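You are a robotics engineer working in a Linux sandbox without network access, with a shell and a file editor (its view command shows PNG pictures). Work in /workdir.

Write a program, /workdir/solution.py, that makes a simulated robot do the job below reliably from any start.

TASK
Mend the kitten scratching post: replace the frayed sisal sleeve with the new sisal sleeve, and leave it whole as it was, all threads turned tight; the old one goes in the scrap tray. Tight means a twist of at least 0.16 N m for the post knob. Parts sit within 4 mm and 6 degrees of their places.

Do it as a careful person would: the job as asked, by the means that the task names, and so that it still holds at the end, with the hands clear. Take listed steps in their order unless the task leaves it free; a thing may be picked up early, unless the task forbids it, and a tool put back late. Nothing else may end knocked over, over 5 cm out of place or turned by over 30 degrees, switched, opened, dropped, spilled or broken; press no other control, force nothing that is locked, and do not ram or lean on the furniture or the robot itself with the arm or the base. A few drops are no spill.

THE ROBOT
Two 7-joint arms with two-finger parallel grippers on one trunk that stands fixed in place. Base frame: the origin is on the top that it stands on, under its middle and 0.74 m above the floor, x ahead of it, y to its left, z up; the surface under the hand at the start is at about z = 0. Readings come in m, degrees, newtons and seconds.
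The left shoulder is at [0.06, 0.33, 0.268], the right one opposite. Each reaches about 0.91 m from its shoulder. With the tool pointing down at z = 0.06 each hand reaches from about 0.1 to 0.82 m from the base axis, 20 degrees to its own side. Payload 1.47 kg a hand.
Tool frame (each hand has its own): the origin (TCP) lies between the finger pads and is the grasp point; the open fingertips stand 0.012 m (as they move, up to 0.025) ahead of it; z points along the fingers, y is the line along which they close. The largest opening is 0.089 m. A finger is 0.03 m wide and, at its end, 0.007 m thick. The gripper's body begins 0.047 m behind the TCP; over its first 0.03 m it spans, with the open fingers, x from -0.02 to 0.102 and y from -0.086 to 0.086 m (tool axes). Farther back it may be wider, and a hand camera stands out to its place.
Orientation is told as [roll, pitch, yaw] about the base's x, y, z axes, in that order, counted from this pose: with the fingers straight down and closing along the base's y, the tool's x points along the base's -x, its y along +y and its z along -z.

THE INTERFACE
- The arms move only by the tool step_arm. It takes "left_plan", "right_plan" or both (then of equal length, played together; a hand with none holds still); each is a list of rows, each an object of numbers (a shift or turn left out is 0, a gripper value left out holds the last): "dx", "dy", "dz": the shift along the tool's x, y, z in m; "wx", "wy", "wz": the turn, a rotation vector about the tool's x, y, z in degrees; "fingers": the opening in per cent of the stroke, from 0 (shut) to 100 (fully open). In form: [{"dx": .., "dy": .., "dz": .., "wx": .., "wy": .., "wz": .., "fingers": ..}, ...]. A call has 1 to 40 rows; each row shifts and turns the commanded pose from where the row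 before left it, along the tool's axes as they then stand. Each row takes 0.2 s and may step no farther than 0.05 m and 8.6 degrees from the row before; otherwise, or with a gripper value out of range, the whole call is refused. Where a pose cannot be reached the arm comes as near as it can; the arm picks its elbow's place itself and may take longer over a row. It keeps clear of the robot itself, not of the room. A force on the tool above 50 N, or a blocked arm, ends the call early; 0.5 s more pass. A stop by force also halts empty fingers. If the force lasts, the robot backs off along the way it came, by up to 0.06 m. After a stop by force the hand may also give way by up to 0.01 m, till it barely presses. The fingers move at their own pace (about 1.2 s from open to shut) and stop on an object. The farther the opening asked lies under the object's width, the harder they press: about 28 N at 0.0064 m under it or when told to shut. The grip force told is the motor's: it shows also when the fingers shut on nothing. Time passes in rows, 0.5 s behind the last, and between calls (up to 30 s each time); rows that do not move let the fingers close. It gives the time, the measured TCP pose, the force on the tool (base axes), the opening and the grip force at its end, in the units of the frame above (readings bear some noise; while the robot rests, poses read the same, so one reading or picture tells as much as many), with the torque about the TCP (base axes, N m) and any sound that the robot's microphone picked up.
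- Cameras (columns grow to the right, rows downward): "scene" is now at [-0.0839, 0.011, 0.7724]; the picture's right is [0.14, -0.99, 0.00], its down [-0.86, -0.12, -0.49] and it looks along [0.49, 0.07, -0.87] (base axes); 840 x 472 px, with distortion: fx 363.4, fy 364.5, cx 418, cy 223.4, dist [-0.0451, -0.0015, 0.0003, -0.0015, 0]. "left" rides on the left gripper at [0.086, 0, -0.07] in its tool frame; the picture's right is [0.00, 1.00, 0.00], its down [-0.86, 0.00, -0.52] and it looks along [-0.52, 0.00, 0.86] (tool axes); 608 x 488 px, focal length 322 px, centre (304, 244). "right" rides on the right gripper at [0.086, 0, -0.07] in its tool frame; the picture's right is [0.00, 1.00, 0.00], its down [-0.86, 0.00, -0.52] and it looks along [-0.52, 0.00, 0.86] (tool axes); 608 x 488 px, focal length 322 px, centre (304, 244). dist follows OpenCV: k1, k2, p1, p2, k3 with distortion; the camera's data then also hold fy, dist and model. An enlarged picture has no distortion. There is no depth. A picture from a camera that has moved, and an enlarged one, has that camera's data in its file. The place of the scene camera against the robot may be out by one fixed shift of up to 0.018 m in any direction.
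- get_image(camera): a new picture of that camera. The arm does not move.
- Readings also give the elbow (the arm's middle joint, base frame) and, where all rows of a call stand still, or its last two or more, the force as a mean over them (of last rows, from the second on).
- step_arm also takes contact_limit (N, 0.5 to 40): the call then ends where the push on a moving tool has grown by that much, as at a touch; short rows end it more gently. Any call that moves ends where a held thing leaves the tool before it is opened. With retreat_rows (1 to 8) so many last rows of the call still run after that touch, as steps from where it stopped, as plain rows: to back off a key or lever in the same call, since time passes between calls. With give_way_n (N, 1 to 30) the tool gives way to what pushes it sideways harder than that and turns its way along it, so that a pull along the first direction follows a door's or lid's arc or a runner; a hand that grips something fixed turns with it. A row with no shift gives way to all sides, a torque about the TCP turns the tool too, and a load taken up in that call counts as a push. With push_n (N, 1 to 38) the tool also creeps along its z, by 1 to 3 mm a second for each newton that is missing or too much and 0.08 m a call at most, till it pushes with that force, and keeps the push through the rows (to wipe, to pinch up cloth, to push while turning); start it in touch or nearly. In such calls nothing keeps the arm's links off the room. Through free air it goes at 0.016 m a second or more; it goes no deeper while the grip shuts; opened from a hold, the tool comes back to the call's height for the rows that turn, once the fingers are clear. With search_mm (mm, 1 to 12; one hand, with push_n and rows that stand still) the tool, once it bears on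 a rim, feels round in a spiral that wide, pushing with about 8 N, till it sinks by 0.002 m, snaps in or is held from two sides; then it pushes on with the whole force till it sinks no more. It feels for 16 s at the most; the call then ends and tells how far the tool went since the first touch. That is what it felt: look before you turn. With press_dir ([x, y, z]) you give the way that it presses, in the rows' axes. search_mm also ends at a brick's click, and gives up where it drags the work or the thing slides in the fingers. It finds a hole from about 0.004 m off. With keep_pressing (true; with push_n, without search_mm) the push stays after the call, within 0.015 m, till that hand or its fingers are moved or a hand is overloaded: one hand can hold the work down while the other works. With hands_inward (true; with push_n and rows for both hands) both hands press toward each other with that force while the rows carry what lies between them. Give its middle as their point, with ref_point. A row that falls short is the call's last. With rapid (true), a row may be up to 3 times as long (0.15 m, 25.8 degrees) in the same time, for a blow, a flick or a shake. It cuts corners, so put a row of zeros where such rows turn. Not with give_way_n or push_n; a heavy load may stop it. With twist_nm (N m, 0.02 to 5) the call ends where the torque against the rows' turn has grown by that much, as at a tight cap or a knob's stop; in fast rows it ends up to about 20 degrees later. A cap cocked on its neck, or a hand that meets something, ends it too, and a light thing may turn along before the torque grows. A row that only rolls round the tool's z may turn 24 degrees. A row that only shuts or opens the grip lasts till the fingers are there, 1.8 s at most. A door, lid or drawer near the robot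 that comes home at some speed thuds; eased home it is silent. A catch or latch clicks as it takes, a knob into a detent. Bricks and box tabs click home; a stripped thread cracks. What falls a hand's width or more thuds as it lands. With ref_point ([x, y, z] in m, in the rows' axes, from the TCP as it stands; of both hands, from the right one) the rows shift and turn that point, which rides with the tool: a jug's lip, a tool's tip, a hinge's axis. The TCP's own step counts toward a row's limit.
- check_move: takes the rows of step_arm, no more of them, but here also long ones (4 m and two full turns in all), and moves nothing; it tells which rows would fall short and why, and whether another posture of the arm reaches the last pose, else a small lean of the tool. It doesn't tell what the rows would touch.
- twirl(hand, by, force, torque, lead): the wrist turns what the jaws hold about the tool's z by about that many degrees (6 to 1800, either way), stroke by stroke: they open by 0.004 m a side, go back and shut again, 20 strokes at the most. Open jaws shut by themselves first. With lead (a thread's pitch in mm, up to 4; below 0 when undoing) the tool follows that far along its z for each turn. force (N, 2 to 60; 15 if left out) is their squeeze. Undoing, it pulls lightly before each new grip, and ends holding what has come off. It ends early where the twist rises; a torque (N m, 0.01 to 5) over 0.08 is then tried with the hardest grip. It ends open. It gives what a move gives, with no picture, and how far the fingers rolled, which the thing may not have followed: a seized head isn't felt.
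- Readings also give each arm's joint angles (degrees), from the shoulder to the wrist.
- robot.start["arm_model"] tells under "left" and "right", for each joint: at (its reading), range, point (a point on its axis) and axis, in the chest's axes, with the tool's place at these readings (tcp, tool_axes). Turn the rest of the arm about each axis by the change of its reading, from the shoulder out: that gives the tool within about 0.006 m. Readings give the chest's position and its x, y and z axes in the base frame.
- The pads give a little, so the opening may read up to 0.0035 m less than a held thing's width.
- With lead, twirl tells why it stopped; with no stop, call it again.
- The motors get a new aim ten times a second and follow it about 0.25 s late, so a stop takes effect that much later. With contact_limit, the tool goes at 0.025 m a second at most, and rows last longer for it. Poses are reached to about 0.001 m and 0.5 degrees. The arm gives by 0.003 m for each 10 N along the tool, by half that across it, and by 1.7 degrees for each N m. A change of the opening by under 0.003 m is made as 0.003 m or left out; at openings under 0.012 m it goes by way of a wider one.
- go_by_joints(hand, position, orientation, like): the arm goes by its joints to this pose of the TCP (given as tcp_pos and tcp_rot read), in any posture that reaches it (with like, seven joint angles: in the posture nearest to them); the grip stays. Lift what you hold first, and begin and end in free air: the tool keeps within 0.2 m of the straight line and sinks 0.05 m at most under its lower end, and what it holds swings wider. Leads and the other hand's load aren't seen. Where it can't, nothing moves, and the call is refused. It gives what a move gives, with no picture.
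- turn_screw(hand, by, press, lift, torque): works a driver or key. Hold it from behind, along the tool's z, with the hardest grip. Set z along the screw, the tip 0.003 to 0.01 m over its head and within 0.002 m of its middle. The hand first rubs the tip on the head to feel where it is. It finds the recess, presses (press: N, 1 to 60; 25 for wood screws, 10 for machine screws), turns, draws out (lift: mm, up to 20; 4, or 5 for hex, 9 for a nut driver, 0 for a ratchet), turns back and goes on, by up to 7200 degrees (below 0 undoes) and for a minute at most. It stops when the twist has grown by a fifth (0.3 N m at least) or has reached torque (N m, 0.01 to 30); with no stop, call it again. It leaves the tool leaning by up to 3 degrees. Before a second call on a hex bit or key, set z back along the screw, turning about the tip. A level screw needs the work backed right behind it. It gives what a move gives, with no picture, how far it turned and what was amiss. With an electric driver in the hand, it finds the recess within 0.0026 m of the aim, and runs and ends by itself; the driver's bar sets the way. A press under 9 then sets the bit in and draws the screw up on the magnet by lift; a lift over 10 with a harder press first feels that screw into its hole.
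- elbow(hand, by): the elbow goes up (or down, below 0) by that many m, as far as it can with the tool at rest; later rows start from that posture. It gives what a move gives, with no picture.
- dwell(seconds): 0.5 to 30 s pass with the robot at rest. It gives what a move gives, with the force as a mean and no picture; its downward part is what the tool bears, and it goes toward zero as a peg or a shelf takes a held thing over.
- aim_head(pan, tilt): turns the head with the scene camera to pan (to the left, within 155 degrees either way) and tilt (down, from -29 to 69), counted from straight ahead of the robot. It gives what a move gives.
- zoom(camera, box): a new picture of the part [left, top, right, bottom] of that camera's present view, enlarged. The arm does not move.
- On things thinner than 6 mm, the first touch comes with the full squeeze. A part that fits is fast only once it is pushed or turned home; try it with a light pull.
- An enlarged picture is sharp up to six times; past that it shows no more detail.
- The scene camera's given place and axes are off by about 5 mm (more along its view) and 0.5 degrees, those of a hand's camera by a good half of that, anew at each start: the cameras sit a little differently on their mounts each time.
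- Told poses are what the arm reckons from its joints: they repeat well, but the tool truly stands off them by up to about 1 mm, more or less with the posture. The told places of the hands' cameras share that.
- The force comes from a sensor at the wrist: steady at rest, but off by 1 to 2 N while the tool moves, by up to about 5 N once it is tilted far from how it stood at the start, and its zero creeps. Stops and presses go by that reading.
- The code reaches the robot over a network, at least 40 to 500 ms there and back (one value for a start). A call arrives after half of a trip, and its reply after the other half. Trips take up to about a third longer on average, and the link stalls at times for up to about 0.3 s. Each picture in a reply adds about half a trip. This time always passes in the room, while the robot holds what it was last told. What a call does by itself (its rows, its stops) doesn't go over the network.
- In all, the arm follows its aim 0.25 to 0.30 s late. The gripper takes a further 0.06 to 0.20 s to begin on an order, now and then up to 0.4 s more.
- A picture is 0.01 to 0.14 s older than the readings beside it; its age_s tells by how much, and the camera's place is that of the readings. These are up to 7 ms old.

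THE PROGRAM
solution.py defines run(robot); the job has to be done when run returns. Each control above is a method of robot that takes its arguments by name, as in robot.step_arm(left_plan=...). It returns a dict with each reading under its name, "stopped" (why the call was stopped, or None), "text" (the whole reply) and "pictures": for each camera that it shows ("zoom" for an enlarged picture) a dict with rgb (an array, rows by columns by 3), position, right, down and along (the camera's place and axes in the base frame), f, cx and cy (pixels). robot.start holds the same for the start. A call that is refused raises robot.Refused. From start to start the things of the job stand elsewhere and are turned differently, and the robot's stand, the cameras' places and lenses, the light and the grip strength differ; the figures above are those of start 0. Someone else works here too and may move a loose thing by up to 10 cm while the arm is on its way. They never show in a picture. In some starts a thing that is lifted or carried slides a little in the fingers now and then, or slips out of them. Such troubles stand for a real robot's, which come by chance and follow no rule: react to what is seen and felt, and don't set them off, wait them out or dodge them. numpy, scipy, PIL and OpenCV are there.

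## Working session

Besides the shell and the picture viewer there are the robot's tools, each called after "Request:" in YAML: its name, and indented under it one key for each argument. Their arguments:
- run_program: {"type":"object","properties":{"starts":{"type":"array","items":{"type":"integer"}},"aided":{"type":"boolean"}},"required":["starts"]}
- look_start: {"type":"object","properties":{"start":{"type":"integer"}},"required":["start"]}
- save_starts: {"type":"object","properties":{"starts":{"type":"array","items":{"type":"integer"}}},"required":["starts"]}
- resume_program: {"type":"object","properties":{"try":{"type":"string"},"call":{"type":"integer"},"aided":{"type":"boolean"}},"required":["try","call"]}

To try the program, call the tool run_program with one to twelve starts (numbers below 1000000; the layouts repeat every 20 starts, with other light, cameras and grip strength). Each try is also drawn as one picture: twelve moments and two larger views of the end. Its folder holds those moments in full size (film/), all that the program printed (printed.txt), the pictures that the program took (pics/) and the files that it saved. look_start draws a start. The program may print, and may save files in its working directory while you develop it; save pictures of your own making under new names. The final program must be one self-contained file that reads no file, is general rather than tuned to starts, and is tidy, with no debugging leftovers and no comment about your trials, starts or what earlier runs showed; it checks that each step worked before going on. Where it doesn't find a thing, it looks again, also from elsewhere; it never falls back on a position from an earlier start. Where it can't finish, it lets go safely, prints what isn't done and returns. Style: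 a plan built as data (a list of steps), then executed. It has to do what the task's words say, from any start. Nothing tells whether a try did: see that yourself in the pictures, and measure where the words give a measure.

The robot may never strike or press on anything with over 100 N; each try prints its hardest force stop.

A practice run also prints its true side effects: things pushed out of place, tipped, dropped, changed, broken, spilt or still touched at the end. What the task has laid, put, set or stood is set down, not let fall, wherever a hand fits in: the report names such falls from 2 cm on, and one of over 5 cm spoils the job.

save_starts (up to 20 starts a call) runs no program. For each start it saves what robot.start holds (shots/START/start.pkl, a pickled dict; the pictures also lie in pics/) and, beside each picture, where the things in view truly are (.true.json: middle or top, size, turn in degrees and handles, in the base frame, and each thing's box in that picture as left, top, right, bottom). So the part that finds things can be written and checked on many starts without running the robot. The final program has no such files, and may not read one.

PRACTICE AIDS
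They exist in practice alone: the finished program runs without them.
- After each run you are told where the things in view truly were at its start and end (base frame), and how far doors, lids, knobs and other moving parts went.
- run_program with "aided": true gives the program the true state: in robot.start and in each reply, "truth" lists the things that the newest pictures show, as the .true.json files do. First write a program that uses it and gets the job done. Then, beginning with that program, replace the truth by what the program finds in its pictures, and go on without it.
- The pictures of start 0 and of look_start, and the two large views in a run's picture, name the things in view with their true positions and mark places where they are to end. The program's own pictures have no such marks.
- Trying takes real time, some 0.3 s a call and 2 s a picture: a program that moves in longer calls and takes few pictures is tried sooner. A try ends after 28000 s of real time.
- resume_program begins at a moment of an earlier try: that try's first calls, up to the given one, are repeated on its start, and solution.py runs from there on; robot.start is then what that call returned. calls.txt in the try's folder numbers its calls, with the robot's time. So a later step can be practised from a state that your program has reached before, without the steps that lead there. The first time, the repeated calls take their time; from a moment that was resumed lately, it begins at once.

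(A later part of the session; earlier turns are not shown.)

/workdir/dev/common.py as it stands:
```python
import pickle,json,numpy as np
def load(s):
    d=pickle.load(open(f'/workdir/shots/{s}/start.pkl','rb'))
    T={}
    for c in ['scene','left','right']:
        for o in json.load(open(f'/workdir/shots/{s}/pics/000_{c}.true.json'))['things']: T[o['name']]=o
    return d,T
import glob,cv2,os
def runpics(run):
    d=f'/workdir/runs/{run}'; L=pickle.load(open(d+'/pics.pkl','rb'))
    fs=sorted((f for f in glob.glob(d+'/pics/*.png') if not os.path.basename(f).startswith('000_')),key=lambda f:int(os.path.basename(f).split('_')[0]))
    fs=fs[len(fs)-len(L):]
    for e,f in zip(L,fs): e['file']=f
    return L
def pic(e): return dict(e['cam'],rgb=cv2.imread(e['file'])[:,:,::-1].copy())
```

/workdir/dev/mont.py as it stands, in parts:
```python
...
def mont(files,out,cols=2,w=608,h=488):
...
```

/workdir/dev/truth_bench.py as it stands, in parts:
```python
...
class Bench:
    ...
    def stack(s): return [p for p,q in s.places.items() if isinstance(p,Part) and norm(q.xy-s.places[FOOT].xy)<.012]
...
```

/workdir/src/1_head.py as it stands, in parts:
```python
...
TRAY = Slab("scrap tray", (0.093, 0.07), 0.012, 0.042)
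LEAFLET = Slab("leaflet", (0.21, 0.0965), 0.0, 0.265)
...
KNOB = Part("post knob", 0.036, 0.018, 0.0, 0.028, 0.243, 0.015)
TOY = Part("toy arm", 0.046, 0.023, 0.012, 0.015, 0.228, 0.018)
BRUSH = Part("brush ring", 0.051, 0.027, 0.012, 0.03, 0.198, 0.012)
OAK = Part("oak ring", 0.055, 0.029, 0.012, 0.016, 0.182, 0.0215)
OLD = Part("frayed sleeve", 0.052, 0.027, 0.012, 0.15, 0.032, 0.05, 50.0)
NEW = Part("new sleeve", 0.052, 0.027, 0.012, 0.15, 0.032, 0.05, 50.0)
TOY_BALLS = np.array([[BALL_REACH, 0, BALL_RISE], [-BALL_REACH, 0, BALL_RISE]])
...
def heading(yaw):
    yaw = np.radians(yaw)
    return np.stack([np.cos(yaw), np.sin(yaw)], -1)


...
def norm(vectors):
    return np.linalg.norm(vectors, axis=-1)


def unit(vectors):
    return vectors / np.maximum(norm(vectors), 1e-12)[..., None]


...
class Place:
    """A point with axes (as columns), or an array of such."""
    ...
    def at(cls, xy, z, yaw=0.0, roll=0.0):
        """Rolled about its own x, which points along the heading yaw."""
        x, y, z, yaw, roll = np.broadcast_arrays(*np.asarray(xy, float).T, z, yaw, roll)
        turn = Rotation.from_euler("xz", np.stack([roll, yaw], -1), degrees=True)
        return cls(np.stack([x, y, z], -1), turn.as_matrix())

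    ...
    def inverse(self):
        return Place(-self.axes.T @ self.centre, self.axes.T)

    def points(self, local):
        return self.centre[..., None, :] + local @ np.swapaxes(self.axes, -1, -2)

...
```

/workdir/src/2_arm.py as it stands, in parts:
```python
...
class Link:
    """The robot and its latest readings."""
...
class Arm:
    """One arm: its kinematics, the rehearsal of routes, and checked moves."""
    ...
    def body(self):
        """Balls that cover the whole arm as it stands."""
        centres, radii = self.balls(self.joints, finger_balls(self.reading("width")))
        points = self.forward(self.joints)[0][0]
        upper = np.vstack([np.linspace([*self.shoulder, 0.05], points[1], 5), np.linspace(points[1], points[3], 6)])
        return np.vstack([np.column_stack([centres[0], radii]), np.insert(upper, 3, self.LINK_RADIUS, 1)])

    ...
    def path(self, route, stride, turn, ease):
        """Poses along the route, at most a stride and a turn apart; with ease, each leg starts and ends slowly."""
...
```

```bash
cd /workdir && grep "^  [Pidu]" runs/014*/log.txt | sed 's/, /,/g'
```

```text
  in (0,0) 0 2 456.2 [239.7,170.3,370.4] [0.1,-50.0,89.8] [-0.9,-1.1,-2.1] [0.24,0.17,0.319] 0 [0.24,0.17,0.133]
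  down 0.35  459.1 [239.5,169.5,349.9] [0.0,-50.0,90.3] [-1.0,-1.4,-2.3] [0.239,0.17,0.298] 0 [0.24,0.17,0.133]
  down 0.26  463.5 [239.7,169.8,260.3] [0.1,-50.1,90.2] [-0.9,-1.3,-2.0] [0.24,0.17,0.209] 0 [0.24,0.17,0.133]
  down 0.17  468.0 [239.4,170.3,171.2] [0.0,-50.1,90.2] [-1.0,-1.2,-2.0] [0.24,0.17,0.119] 0 [0.24,0.17,0.133]
  down 0.15 nd): the force on the tool changed by as much 469.6 [240.1,169.4,158.6] [0.0,-50.1,90.3] [-1.5,-1.4,0.0] [0.24,0.169,0.107] 0 [0.24,0.17,0.133]
  up  475.6 [239.8,168.5,372.5] [0.0,-50.0,90.3] [-0.9,-1.5,-2.2] [0.24,0.169,0.321] 0 [0.24,0.17,0.133]
  in (2.5,0) 0 1 476.7 [241.5,170.2,370.7] [0.1,-50.0,90.3] [-1.1,-1.3,-2.3] [0.242,0.17,0.319] 0 [0.24,0.17,0.133]
  down 0.35 nd): the force on the tool changed by as much 478.7 [241.9,169.1,363.0] [0.9,-50.1,89.6] [-1.4,-1.5,-1.8] [0.241,0.169,0.312] 1 [0.24,0.17,0.133]
  down 0.26  483.6 [240.7,169.0,260.4] [0.7,-50.5,89.8] [-1.3,-1.3,-1.9] [0.24,0.169,0.209] 1 [0.24,0.17,0.133]
  down 0.17  488.1 [240.1,169.1,169.4] [-0.1,-50.7,90.5] [-1.5,0.0,-2.4] [0.24,0.169,0.118] 0 [0.24,0.17,0.133]
  down 0.15 nd): the force on the tool changed by as much 489.7 [240.0,169.2,158.5] [-0.1,-50.8,90.4] [-1.3,-1.6,-0.4] [0.24,0.169,0.107] 0 [0.24,0.17,0.133]
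  up  495.6 [239.9,168.4,372.0] [-0.2,-50.4,90.5] [-0.9,-1.3,-2.2] [0.24,0.169,0.321] 0 [0.24,0.17,0.133]
  in (0,2.5) 1.5 2 496.6 [239.4,169.6,371.0] [0.4,-51.4,90.0] [-1.0,-1.4,-2.3] [0.239,0.171,0.32] 1 [0.24,0.17,0.133]
  down 0.35  499.5 [239.9,169.8,349.7] [0.4,-51.4,90.0] [-1.0,-1.4,-2.2] [0.24,0.17,0.298] 0 [0.24,0.17,0.133]
  down 0.26  503.8 [239.5,169.9,260.4] [-0.3,-51.5,90.6] [-0.6,-1.7,-2.0] [0.24,0.17,0.209] 0 [0.24,0.17,0.133]
  down 0.17  508.4 [240.1,170.0,169.7] [-0.3,-51.5,90.5] [-0.6,-2.2,-2.6] [0.24,0.17,0.119] 0 [0.24,0.17,0.133]
  down 0.15 nd): the force on the tool changed by as much 509.9 [239.6,169.9,158.3] [0.2,-51.5,90.2] [-1.1,-1.8,0.9] [0.239,0.17,0.107] 0 [0.24,0.17,0.133]
  up  515.8 [239.4,169.6,371.1] [0.2,-51.5,90.2] [-1.1,-1.5,-2.3] [0.24,0.17,0.32] 0 [0.24,0.17,0.133]
```

```bash
cd /workdir
python3 - <<'E'
import sys; sys.path.insert(0,'dev')
from common import *; from mont import mont
for s in range(0,20,3):
    P=load(s)[0]['pictures']
    print(s,{c:{k:(np.round(v,3).tolist() if k not in('model',) else v) for k,v in p.items() if k in('f','fy','cx','cy','dist','model')} for c,p in P.items()},P['scene']['position'])
L=runpics('012_start3')
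for i in (0,1): print(L[i]['cam'],pic(L[i])['rgb'].shape,L[i]['args'])
I=[i for i,e in enumerate(L) if 'new' in e['tag'] and 'search' not in e['tag']][:4]
M=runpics('011_start9')
mont([L[1]['file']]+[L[i]['file'] for i in I]+[L[I[3]-2]['file'],M[-3]['file'],M[-1]['file']],'/tmp/m.png',4,456,400)
E
```

```text
0 {'scene': {'f': 363.4, 'cx': 418.0, 'cy': 223.4, 'fy': 364.5, 'dist': [-0.045, -0.002, 0.0, -0.002, 0.0], 'model': 'radial'}, 'right': {'f': 321.8, 'cx': 304.0, 'cy': 244.0}, 'left': {'f': 321.8, 'cx': 304.0, 'cy': 244.0}} [-0.0839  0.011   0.7724]
3 {'scene': {'f': 414.6, 'cx': 418.0, 'cy': 223.4, 'fy': 415.8, 'dist': [-0.045, -0.002, 0.0, -0.002, 0.0], 'model': 'radial'}, 'right': {'f': 321.8, 'cx': 304.0, 'cy': 244.0}, 'left': {'f': 321.8, 'cx': 304.0, 'cy': 244.0}} [-0.0887  0.0237  0.7708]
6 {'scene': {'f': 377.1, 'cx': 418.0, 'cy': 223.4, 'fy': 378.2, 'dist': [-0.045, -0.002, 0.0, -0.002, 0.0], 'model': 'radial'}, 'right': {'f': 321.8, 'cx': 304.0, 'cy': 244.0}, 'left': {'f': 321.8, 'cx': 304.0, 'cy': 244.0}} [-0.0878 -0.0053  0.7686]
9 {'scene': {'f': 378.0, 'cx': 418.0, 'cy': 223.4, 'fy': 379.2, 'dist': [-0.045, -0.002, 0.0, -0.002, 0.0], 'model': 'radial'}, 'right': {'f': 321.8, 'cx': 304.0, 'cy': 244.0}, 'left': {'f': 321.8, 'cx': 304.0, 'cy': 244.0}} [-0.0824  0.0173  0.7749]
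12 {'scene': {'f': 434.2, 'cx': 418.0, 'cy': 223.4, 'fy': 435.5, 'dist': [-0.045, -0.002, 0.0, -0.002, 0.0], 'model': 'radial'}, 'right': {'f': 321.8, 'cx': 304.0, 'cy': 244.0}, 'left': {'f': 321.8, 'cx': 304.0, 'cy': 244.0}} [-0.0886  0.0206  0.7701]
15 {'scene': {'f': 414.7, 'cx': 418.0, 'cy': 223.4, 'fy': 415.9, 'dist': [-0.045, -0.002, 0.0, -0.002, 0.0], 'model': 'radial'}, 'right': {'f': 321.8, 'cx': 304.0, 'cy': 244.0}, 'left': {'f': 321.8, 'cx': 304.0, 'cy': 244.0}} [-0.0841  0.0066  0.7718]
18 {'scene': {'f': 378.0, 'cx': 418.0, 'cy': 223.4, 'fy': 379.2, 'dist': [-0.045, -0.002, 0.0, -0.002, 0.0], 'model': 'radial'}, 'right': {'f': 321.8, 'cx': 304.0, 'cy': 244.0}, 'left': {'f': 321.8, 'cx': 304.0, 'cy': 244.0}} [-0.0848 -0.0029  0.7709]
{'position': array([-0.0887,  0.0237,  0.7708]), 'right': array([ 0.3159, -0.9488,  0.    ]), 'down': array([-0.8345, -0.2778, -0.4759]), 'along': array([ 0.4515,  0.1503, -0.8795]), 'f': 414.6, 'cx': 418.0, 'cy': 223.4, 'fy': 415.8, 'dist': array([-0.0451, -0.0015,  0.0003, -0.0015,  0.    ]), 'model': 'radial', 'age_s': 0.104} (472, 840, 3) {'camera': 'scene'}
{'position': array([-0.0887,  0.0237,  0.7708]), 'right': array([ 0.3159, -0.9488,  0.    ]), 'down': array([-0.8345, -0.2778, -0.4759]), 'along': array([ 0.4515,  0.1503, -0.8795]), 'f': 538.0, 'cx': 446.2, 'cy': 235.1, 'age_s': 0.101} (475, 840, 3) {'camera': 'scene', 'box': [218, 45, 578, 405]}
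```

View /tmp/m.png

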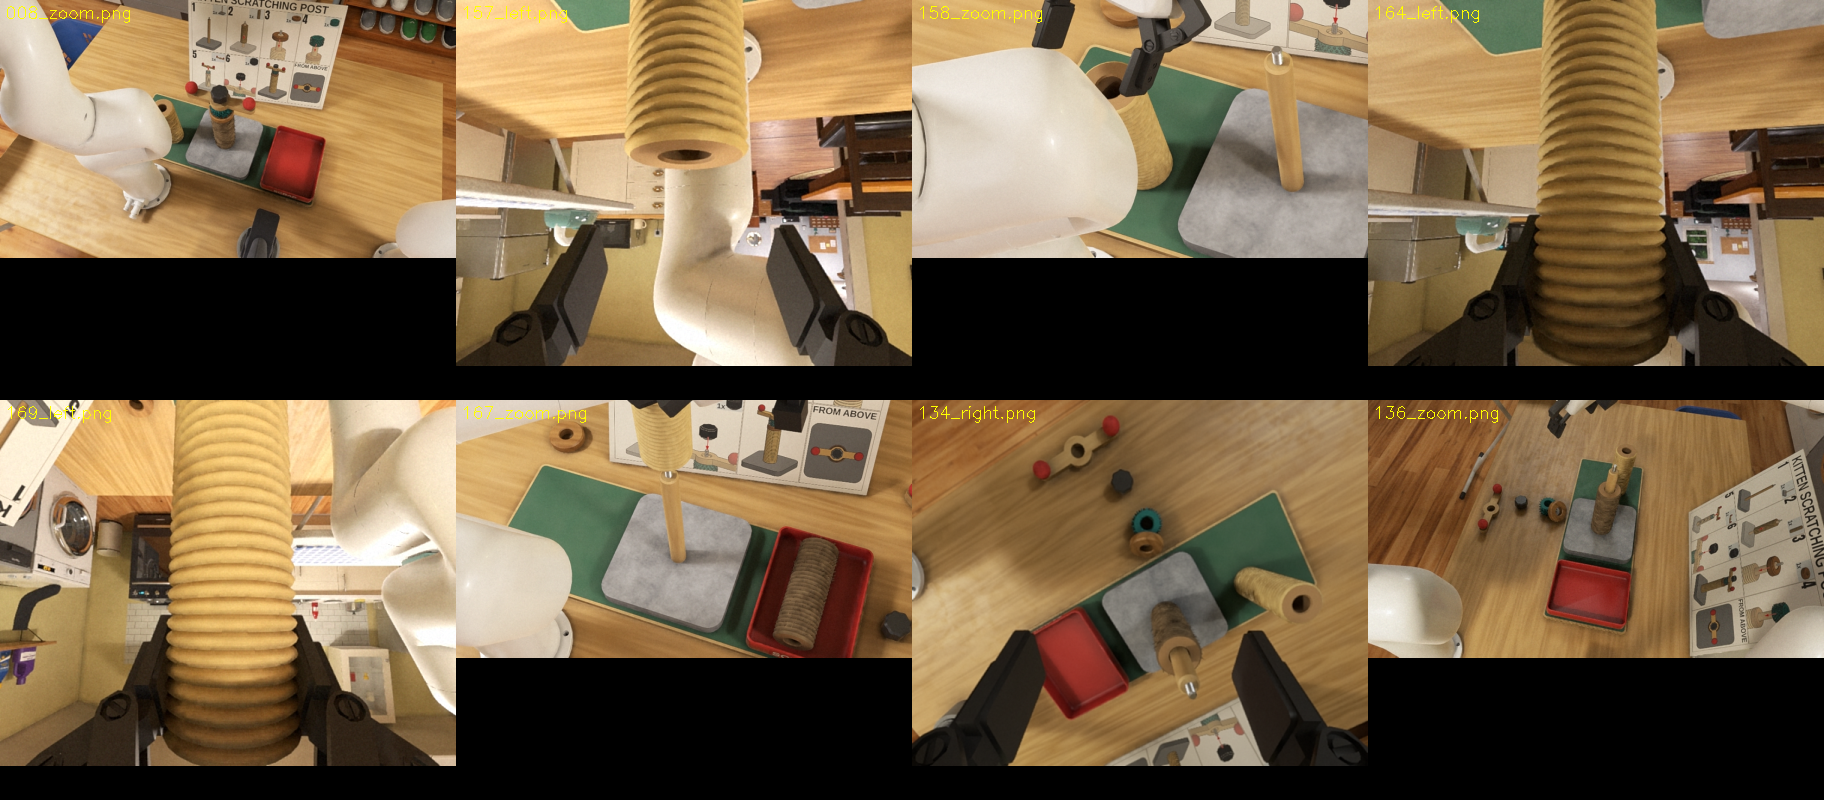

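```bash
cd /workdir && cat > src/3_vision.py <<'E'
# --------------------------------------------------------------------------------------------- vision

RANDOM = np.random.default_rng(0)
UNMOVED = Place(np.zeros(3), np.eye(3))


def nudge(numbers):
    """A place made of a shift and a rotation vector."""
    return Place(numbers[..., :3], Rotation.from_rotvec(numbers[..., 3:], degrees=True).as_matrix())


def sample(image, pixels):
    """The image's values at rows of pixel positions; zero outside it."""
    return cv2.remap(image, np.clip(pixels, -9, 2000).astype(np.float32), None, cv2.INTER_LINEAR)


class View:
    """A picture with its camera, its edges and colours, and what stands in its way."""

    def __init__(self, name, picture, mounts, robot_balls):
        self.name, self.mounts, self.robot_balls = name, mounts, robot_balls
        self.told = Place(np.array(picture["position"]), np.column_stack([picture[key] for key in ("right", "down", "along")]))
        self.focal = np.array([picture["f"], picture.get("fy") or picture["f"]])
        self.middle = np.array([picture["cx"], picture["cy"]]) - 0.5
        rgb = np.asarray(picture["rgb"], np.float32)
        if picture.get("dist") is not None:
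            lens = np.vstack([np.column_stack([np.diag(self.focal), self.middle]), [0, 0, 1]])
            rgb = cv2.undistort(rgb, lens, np.array(picture["dist"], float))
        red, green, blue = np.moveaxis(np.log(rgb + 10), 2, 0)
        self.tones = np.dstack([(red + green + blue) / 3, red - green, blue - green])
        self.edge_maps = {}
        self.hide(np.zeros((0, 4)))

    @property
    def camera(self):
        return self.told @ self.mounts.get(self.name, UNMOVED)

    def project(self, points):
        """Pixel positions and depths."""
        camera = self.camera
        local = (points - camera.centre) @ camera.axes
        return self.middle + self.focal * local[..., :2] / np.maximum(local[..., 2:], 1e-4), local[..., 2]

    def hide(self, balls):
        """Take all that lies behind the robot or these balls as unseen."""
        balls = np.vstack([self.robot_balls, balls])
        self.depth = np.full(self.tones.shape[:2], 9.0, np.float32)
        rims, depths = self.project(ball_rims(balls[:, :3], balls[:, 3], self.camera.centre))
        for index in np.argsort(-depths.mean(1)):
            if depths[index].min() > 0.005:
                cv2.fillConvexPoly(self.depth, np.round(rims[index]).astype(np.int32), float(depths[index].mean()))

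    def sees(self, pixels, depths):
        return sample(self.depth, np.round(pixels)) > np.maximum(depths, 0.01)

    def edge_map(self, level):
        """At 1 / 2 ** level of the size: on edges, a unit vector at twice the angle of their normal."""
        if level not in self.edge_maps:
            tones = self.tones * np.float32([1.0, 1.5, 1.0])
            for _ in range(level):
                tones = cv2.pyrDown(tones)
            tones = cv2.GaussianBlur(tones, (0, 0), 0.5 if level else 1.0)
            across, down = (cv2.Sobel(tones, -1, *order, scale=1 / 8) for order in ((1, 0), (0, 1)))
            power = (across ** 2 + down ** 2).sum(2)
            doubled = np.dstack([(across ** 2 - down ** 2).sum(2), 2 * (across * down).sum(2)])
            self.edge_maps[level] = doubled / (cv2.dilate(power, np.ones((3, 3)), iterations=2) + 0.025 ** 2)[..., None]
        return self.edge_maps[level]

    def edges_along(self, lines, tolerance):
        """For each segment of these lines, how well an edge follows it (-1 to 1) and whether it is in view."""
        pixels, depths = self.project(lines)
        level = int(np.clip(np.round(np.log2(self.focal[0] * tolerance / max(np.median(depths[:, 0]), 0.05))), 0, 3))
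        middles, (dx, dy) = (pixels[:, 1:] + pixels[:, :-1]) / 2, np.moveaxis(unit(np.diff(pixels, axis=1)), 2, 0)
        edges = sample(self.edge_map(level), middles / 2 ** level)
        return edges[..., 0] * (dy ** 2 - dx ** 2) - edges[..., 1] * 2 * dx * dy, self.sees(middles, depths[:, 1:])


def ball_rims(centres, radii, eye, count=24):
    """The circles along which balls are seen against their background."""
    sight, radii = centres - eye, np.asarray(radii)[..., None]
    share = np.minimum((radii / norm(sight)[..., None]) ** 2, 1)
    across = unit(np.cross(sight, [0.6, 0.8, 0.1]))
    plane = np.stack([across, np.cross(unit(sight), across)], -2) * (radii * np.sqrt(1 - share))[..., None]
    return (centres - share * sight)[..., None, :] + heading(np.linspace(0, 360, count + 1)) @ plane


def best_numbers(merit, spread, tolerances, count=200):
    """Numbers near zero for which merit(rows of numbers, tolerance) is greatest, by drawing ever closer lots."""
    mean, factor = np.zeros(len(spread)), np.eye(len(spread))
    for tolerance in tolerances:
        lots = mean + np.vstack([0 * mean, RANDOM.standard_normal((count, len(spread))) @ factor.T])
        best = lots[np.argsort(0.002 * (lots ** 2).sum(1) - merit(lots * spread, tolerance))[:count // 8]]
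        weights = np.linspace(1, 0.1, len(best)) ** 2
        mean = np.average(best, 0, weights)
        factor = np.linalg.cholesky(np.cov(best.T, aweights=weights) + 0.1 * factor @ factor.T)
    return mean * spread


E
cat > dev/vlib.py <<'E'
import sys,glob; sys.path.insert(0,'/workdir/dev')
from common import *; from mont import mont
np.set_printoptions(suppress=True,precision=3,linewidth=200)
for f in sorted(glob.glob('/workdir/src/*.py')): exec(compile(open(f).read(),f,'exec'))
TRUE={KNOB:'post knob',TOY:'toy arm',BRUSH:'grooming brush ring',OAK:'oak ring',OLD:'frayed sisal sleeve',NEW:'new sisal sleeve',TRAY:'scrap tray inside',LEAFLET:'scratching post leaflet'}
class _R: start=load(0)[0]
LINK=Link(_R); ARMS=[Arm(LINK,h) for h in('right','left')]
def view(e,mounts):
    LINK.now=e['now']; return View(e['args']['camera'],pic(e),mounts,np.vstack([a.body() for a in ARMS]))
def true(e,p):
    t=e['truth'][TRUE[p]]; c=t.get('centre',t.get('top')); tilt=t.get('tilt',0)
    return Place.at(c[:2],c[2]-.0125*(p is TOY) if isinstance(p,Part) else p.top,t['yaw']+(90 if p is TRAY else 0),90*round(tilt/90))
def bgr(e):
    p=pic(e); im=p['rgb'][:,:,::-1].copy()
    if 'dist' in p: im=cv2.undistort(im,np.array([[p['f'],0,p['cx']-.5],[0,p['fy'],p['cy']-.5],[0,0,1]]),p['dist'])
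    return im
E
cat > /tmp/a.py <<'E'
exec(open('/workdir/dev/vlib.py').read())
def ball(v,c,r):
    def merit(n,t):
        e,s=v.edges_along(ball_rims(c+n@v.camera.axes.T,r,v.camera.centre),t); return (e*s).sum(1)/(s.sum(1)+3)
    n=best_numbers(merit,np.array([.003,.003,.006]),[.003,.003,.002,.001,.001,.0005,.0005,.0005,.0005]); return c+n@v.camera.axes.T,merit(n[None],.0005)[0]
runs=['011_start1','011_start2','011_start9','012_start3','008_start0','008_start4','008_start5','009_start7','009_start10']
OB=[]
for run in runs:
    L=runpics(run); E=[e for e in L if e['tag'] in('hand','calib')][:8]; ob=[]
    for e in E:
        v=view(e,{}); B=true(e,TOY).points(TOY_BALLS)
        for k in (0,1):
            c,s=ball(v,B[k],.014); ob.append((v.name,v.told,k,v.told.inverse().points(c[None])[0],s,B))
    print(run,np.round([o[4] for o in ob],2)); OB.append([o for o in ob if o[4]>.4])
    names=sorted({o[0] for o in ob}); ob=OB[-1]
    def res(x):
        r=[]; B=ob[0][5]+x[:6].reshape(2,3)
        for n,t,k,c,s,_ in ob:
            m=x[7+6*names.index(n):][:6]; p=(t@nudge(m)).inverse().points(B[k][None])[0]
            r+=[*(p[:2]/p[2]-c[:2]/c[2])*322/.7,(norm(p)/(norm(c)*(1+x[6]))-1)/.007]
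        return np.r_[r,x[7:]/np.tile([.003]*3+[.3]*3,len(names))]
    s=least_squares(res,np.zeros(7+6*len(names)),loss='soft_l1',x_scale=np.r_[[.001]*6,.01,np.tile([.003]*3+[.3]*3,len(names))]); x=s.x; B=ob[0][5]+x[:6].reshape(2,3)
    print('  mid err',1000*x[:6].reshape(2,3).mean(0),'reach',norm(B[0]-B[1])*500,'r',14*(1+x[6]),'rms',s.fun.std().round(2),x[7:].reshape(-1,6)*([1000]*3+[1]*3))
ims=[]
for e in [runpics('012_start3')[i] for i in (0,2,3,16)]:
    v=view(e,{}); im=bgr(e); im[v.depth<5,0]=255; ims.append(im)
mont(ims,'/tmp/m.png',4,456,366)
E
python3 /tmp/a.py
```

```text
011_start1 [0.7  0.76 0.78 0.74 0.69 0.78 0.64 0.72 0.74 0.75 0.75 0.75 0.71 0.75 0.47 0.75]
  mid err [-0.095  0.253 -1.353] reach 66.41728004528572 r 13.935583507942258 rms 0.8 [[-1.944 -2.74  -5.136  0.016 -0.072 -0.039]
 [ 0.755 -0.038  1.171 -0.071 -0.035 -0.016]]
011_start2 [0.72 0.76 0.76 0.75 0.65 0.79 0.66 0.76 0.71 0.74 0.77 0.75 0.67 0.75 0.46 0.75]
  mid err [-0.036  0.159 -1.867] reach 66.43127132713647 r 13.922292416262685 rms 0.7 [[-1.204  2.855 -0.934 -0.213  0.114  0.094]
 [-2.108 -2.134  1.106 -0.153  0.013  0.028]]
011_start9 [0.72 0.75 0.79 0.75 0.68 0.76 0.49 0.7  0.65 0.75 0.67 0.78 0.72 0.73 0.68 0.75]
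  mid err [0.133 0.417 1.984] reach 66.78247930881415 r 13.925601968473483 rms 0.67 [[ 0.136  0.888  0.08  -0.055  0.024  0.175]
 [-0.268 -0.184  0.5   -0.331  0.472  0.024]]
012_start3 [0.72 0.75 0.73 0.75 0.68 0.76 0.63 0.73 0.71 0.71 0.71 0.72 0.74 0.75 0.6  0.75]
  mid err [-0.311  0.003 -2.824] reach 66.40914010353666 r 13.86927507686356 rms 0.68 [[-1.27  -2.02   2.532 -0.005 -0.114 -0.009]
 [ 1.226  0.671 -4.507 -0.049 -0.187 -0.177]]
008_start0 [0.75 0.7  0.78 0.64 0.67 0.76 0.45 0.75]
  mid err [0.155 0.089 2.58 ] reach 66.41854847592833 r 13.904921797668996 rms 0.36 [[ 1.165  1.354  0.699 -0.07  -0.044 -0.047]]
008_start4 [0.77 0.69 0.77 0.72 0.68 0.77 0.47 0.74]
  mid err [-0.407  0.286 -2.695] reach 66.00940530032211 r 13.84707630420348 rms 0.4 [[-0.404 -2.561 -1.262 -0.28  -0.084 -0.037]]
008_start5 [0.74 0.72 0.77 0.71 0.7  0.78 0.44 0.73]
  mid err [-0.044  0.189 -6.72 ] reach 65.61651951380715 r 13.741965527184199 rms 0.89 [[ 2.358 -4.787 -1.892 -0.159 -0.083 -0.081]]
009_start7 [0.73 0.75 0.76 0.75 0.7  0.71 0.65 0.72]
  mid err [-0.537 -0.146 -2.772] reach 66.6082353949155 r 14.013704615020348 rms 0.45 [[ 0.067  0.491  0.336 -0.169  0.238  0.118]]
009_start10 [0.73 0.72 0.75 0.73 0.72 0.79 0.64 0.74]
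  mid err [ 0.099 -0.016  6.579] reach 66.49997797667781 r 14.011624790519322 rms 0.43 [[3.898 0.392 0.229 0.076 0.117 0.022]]
```

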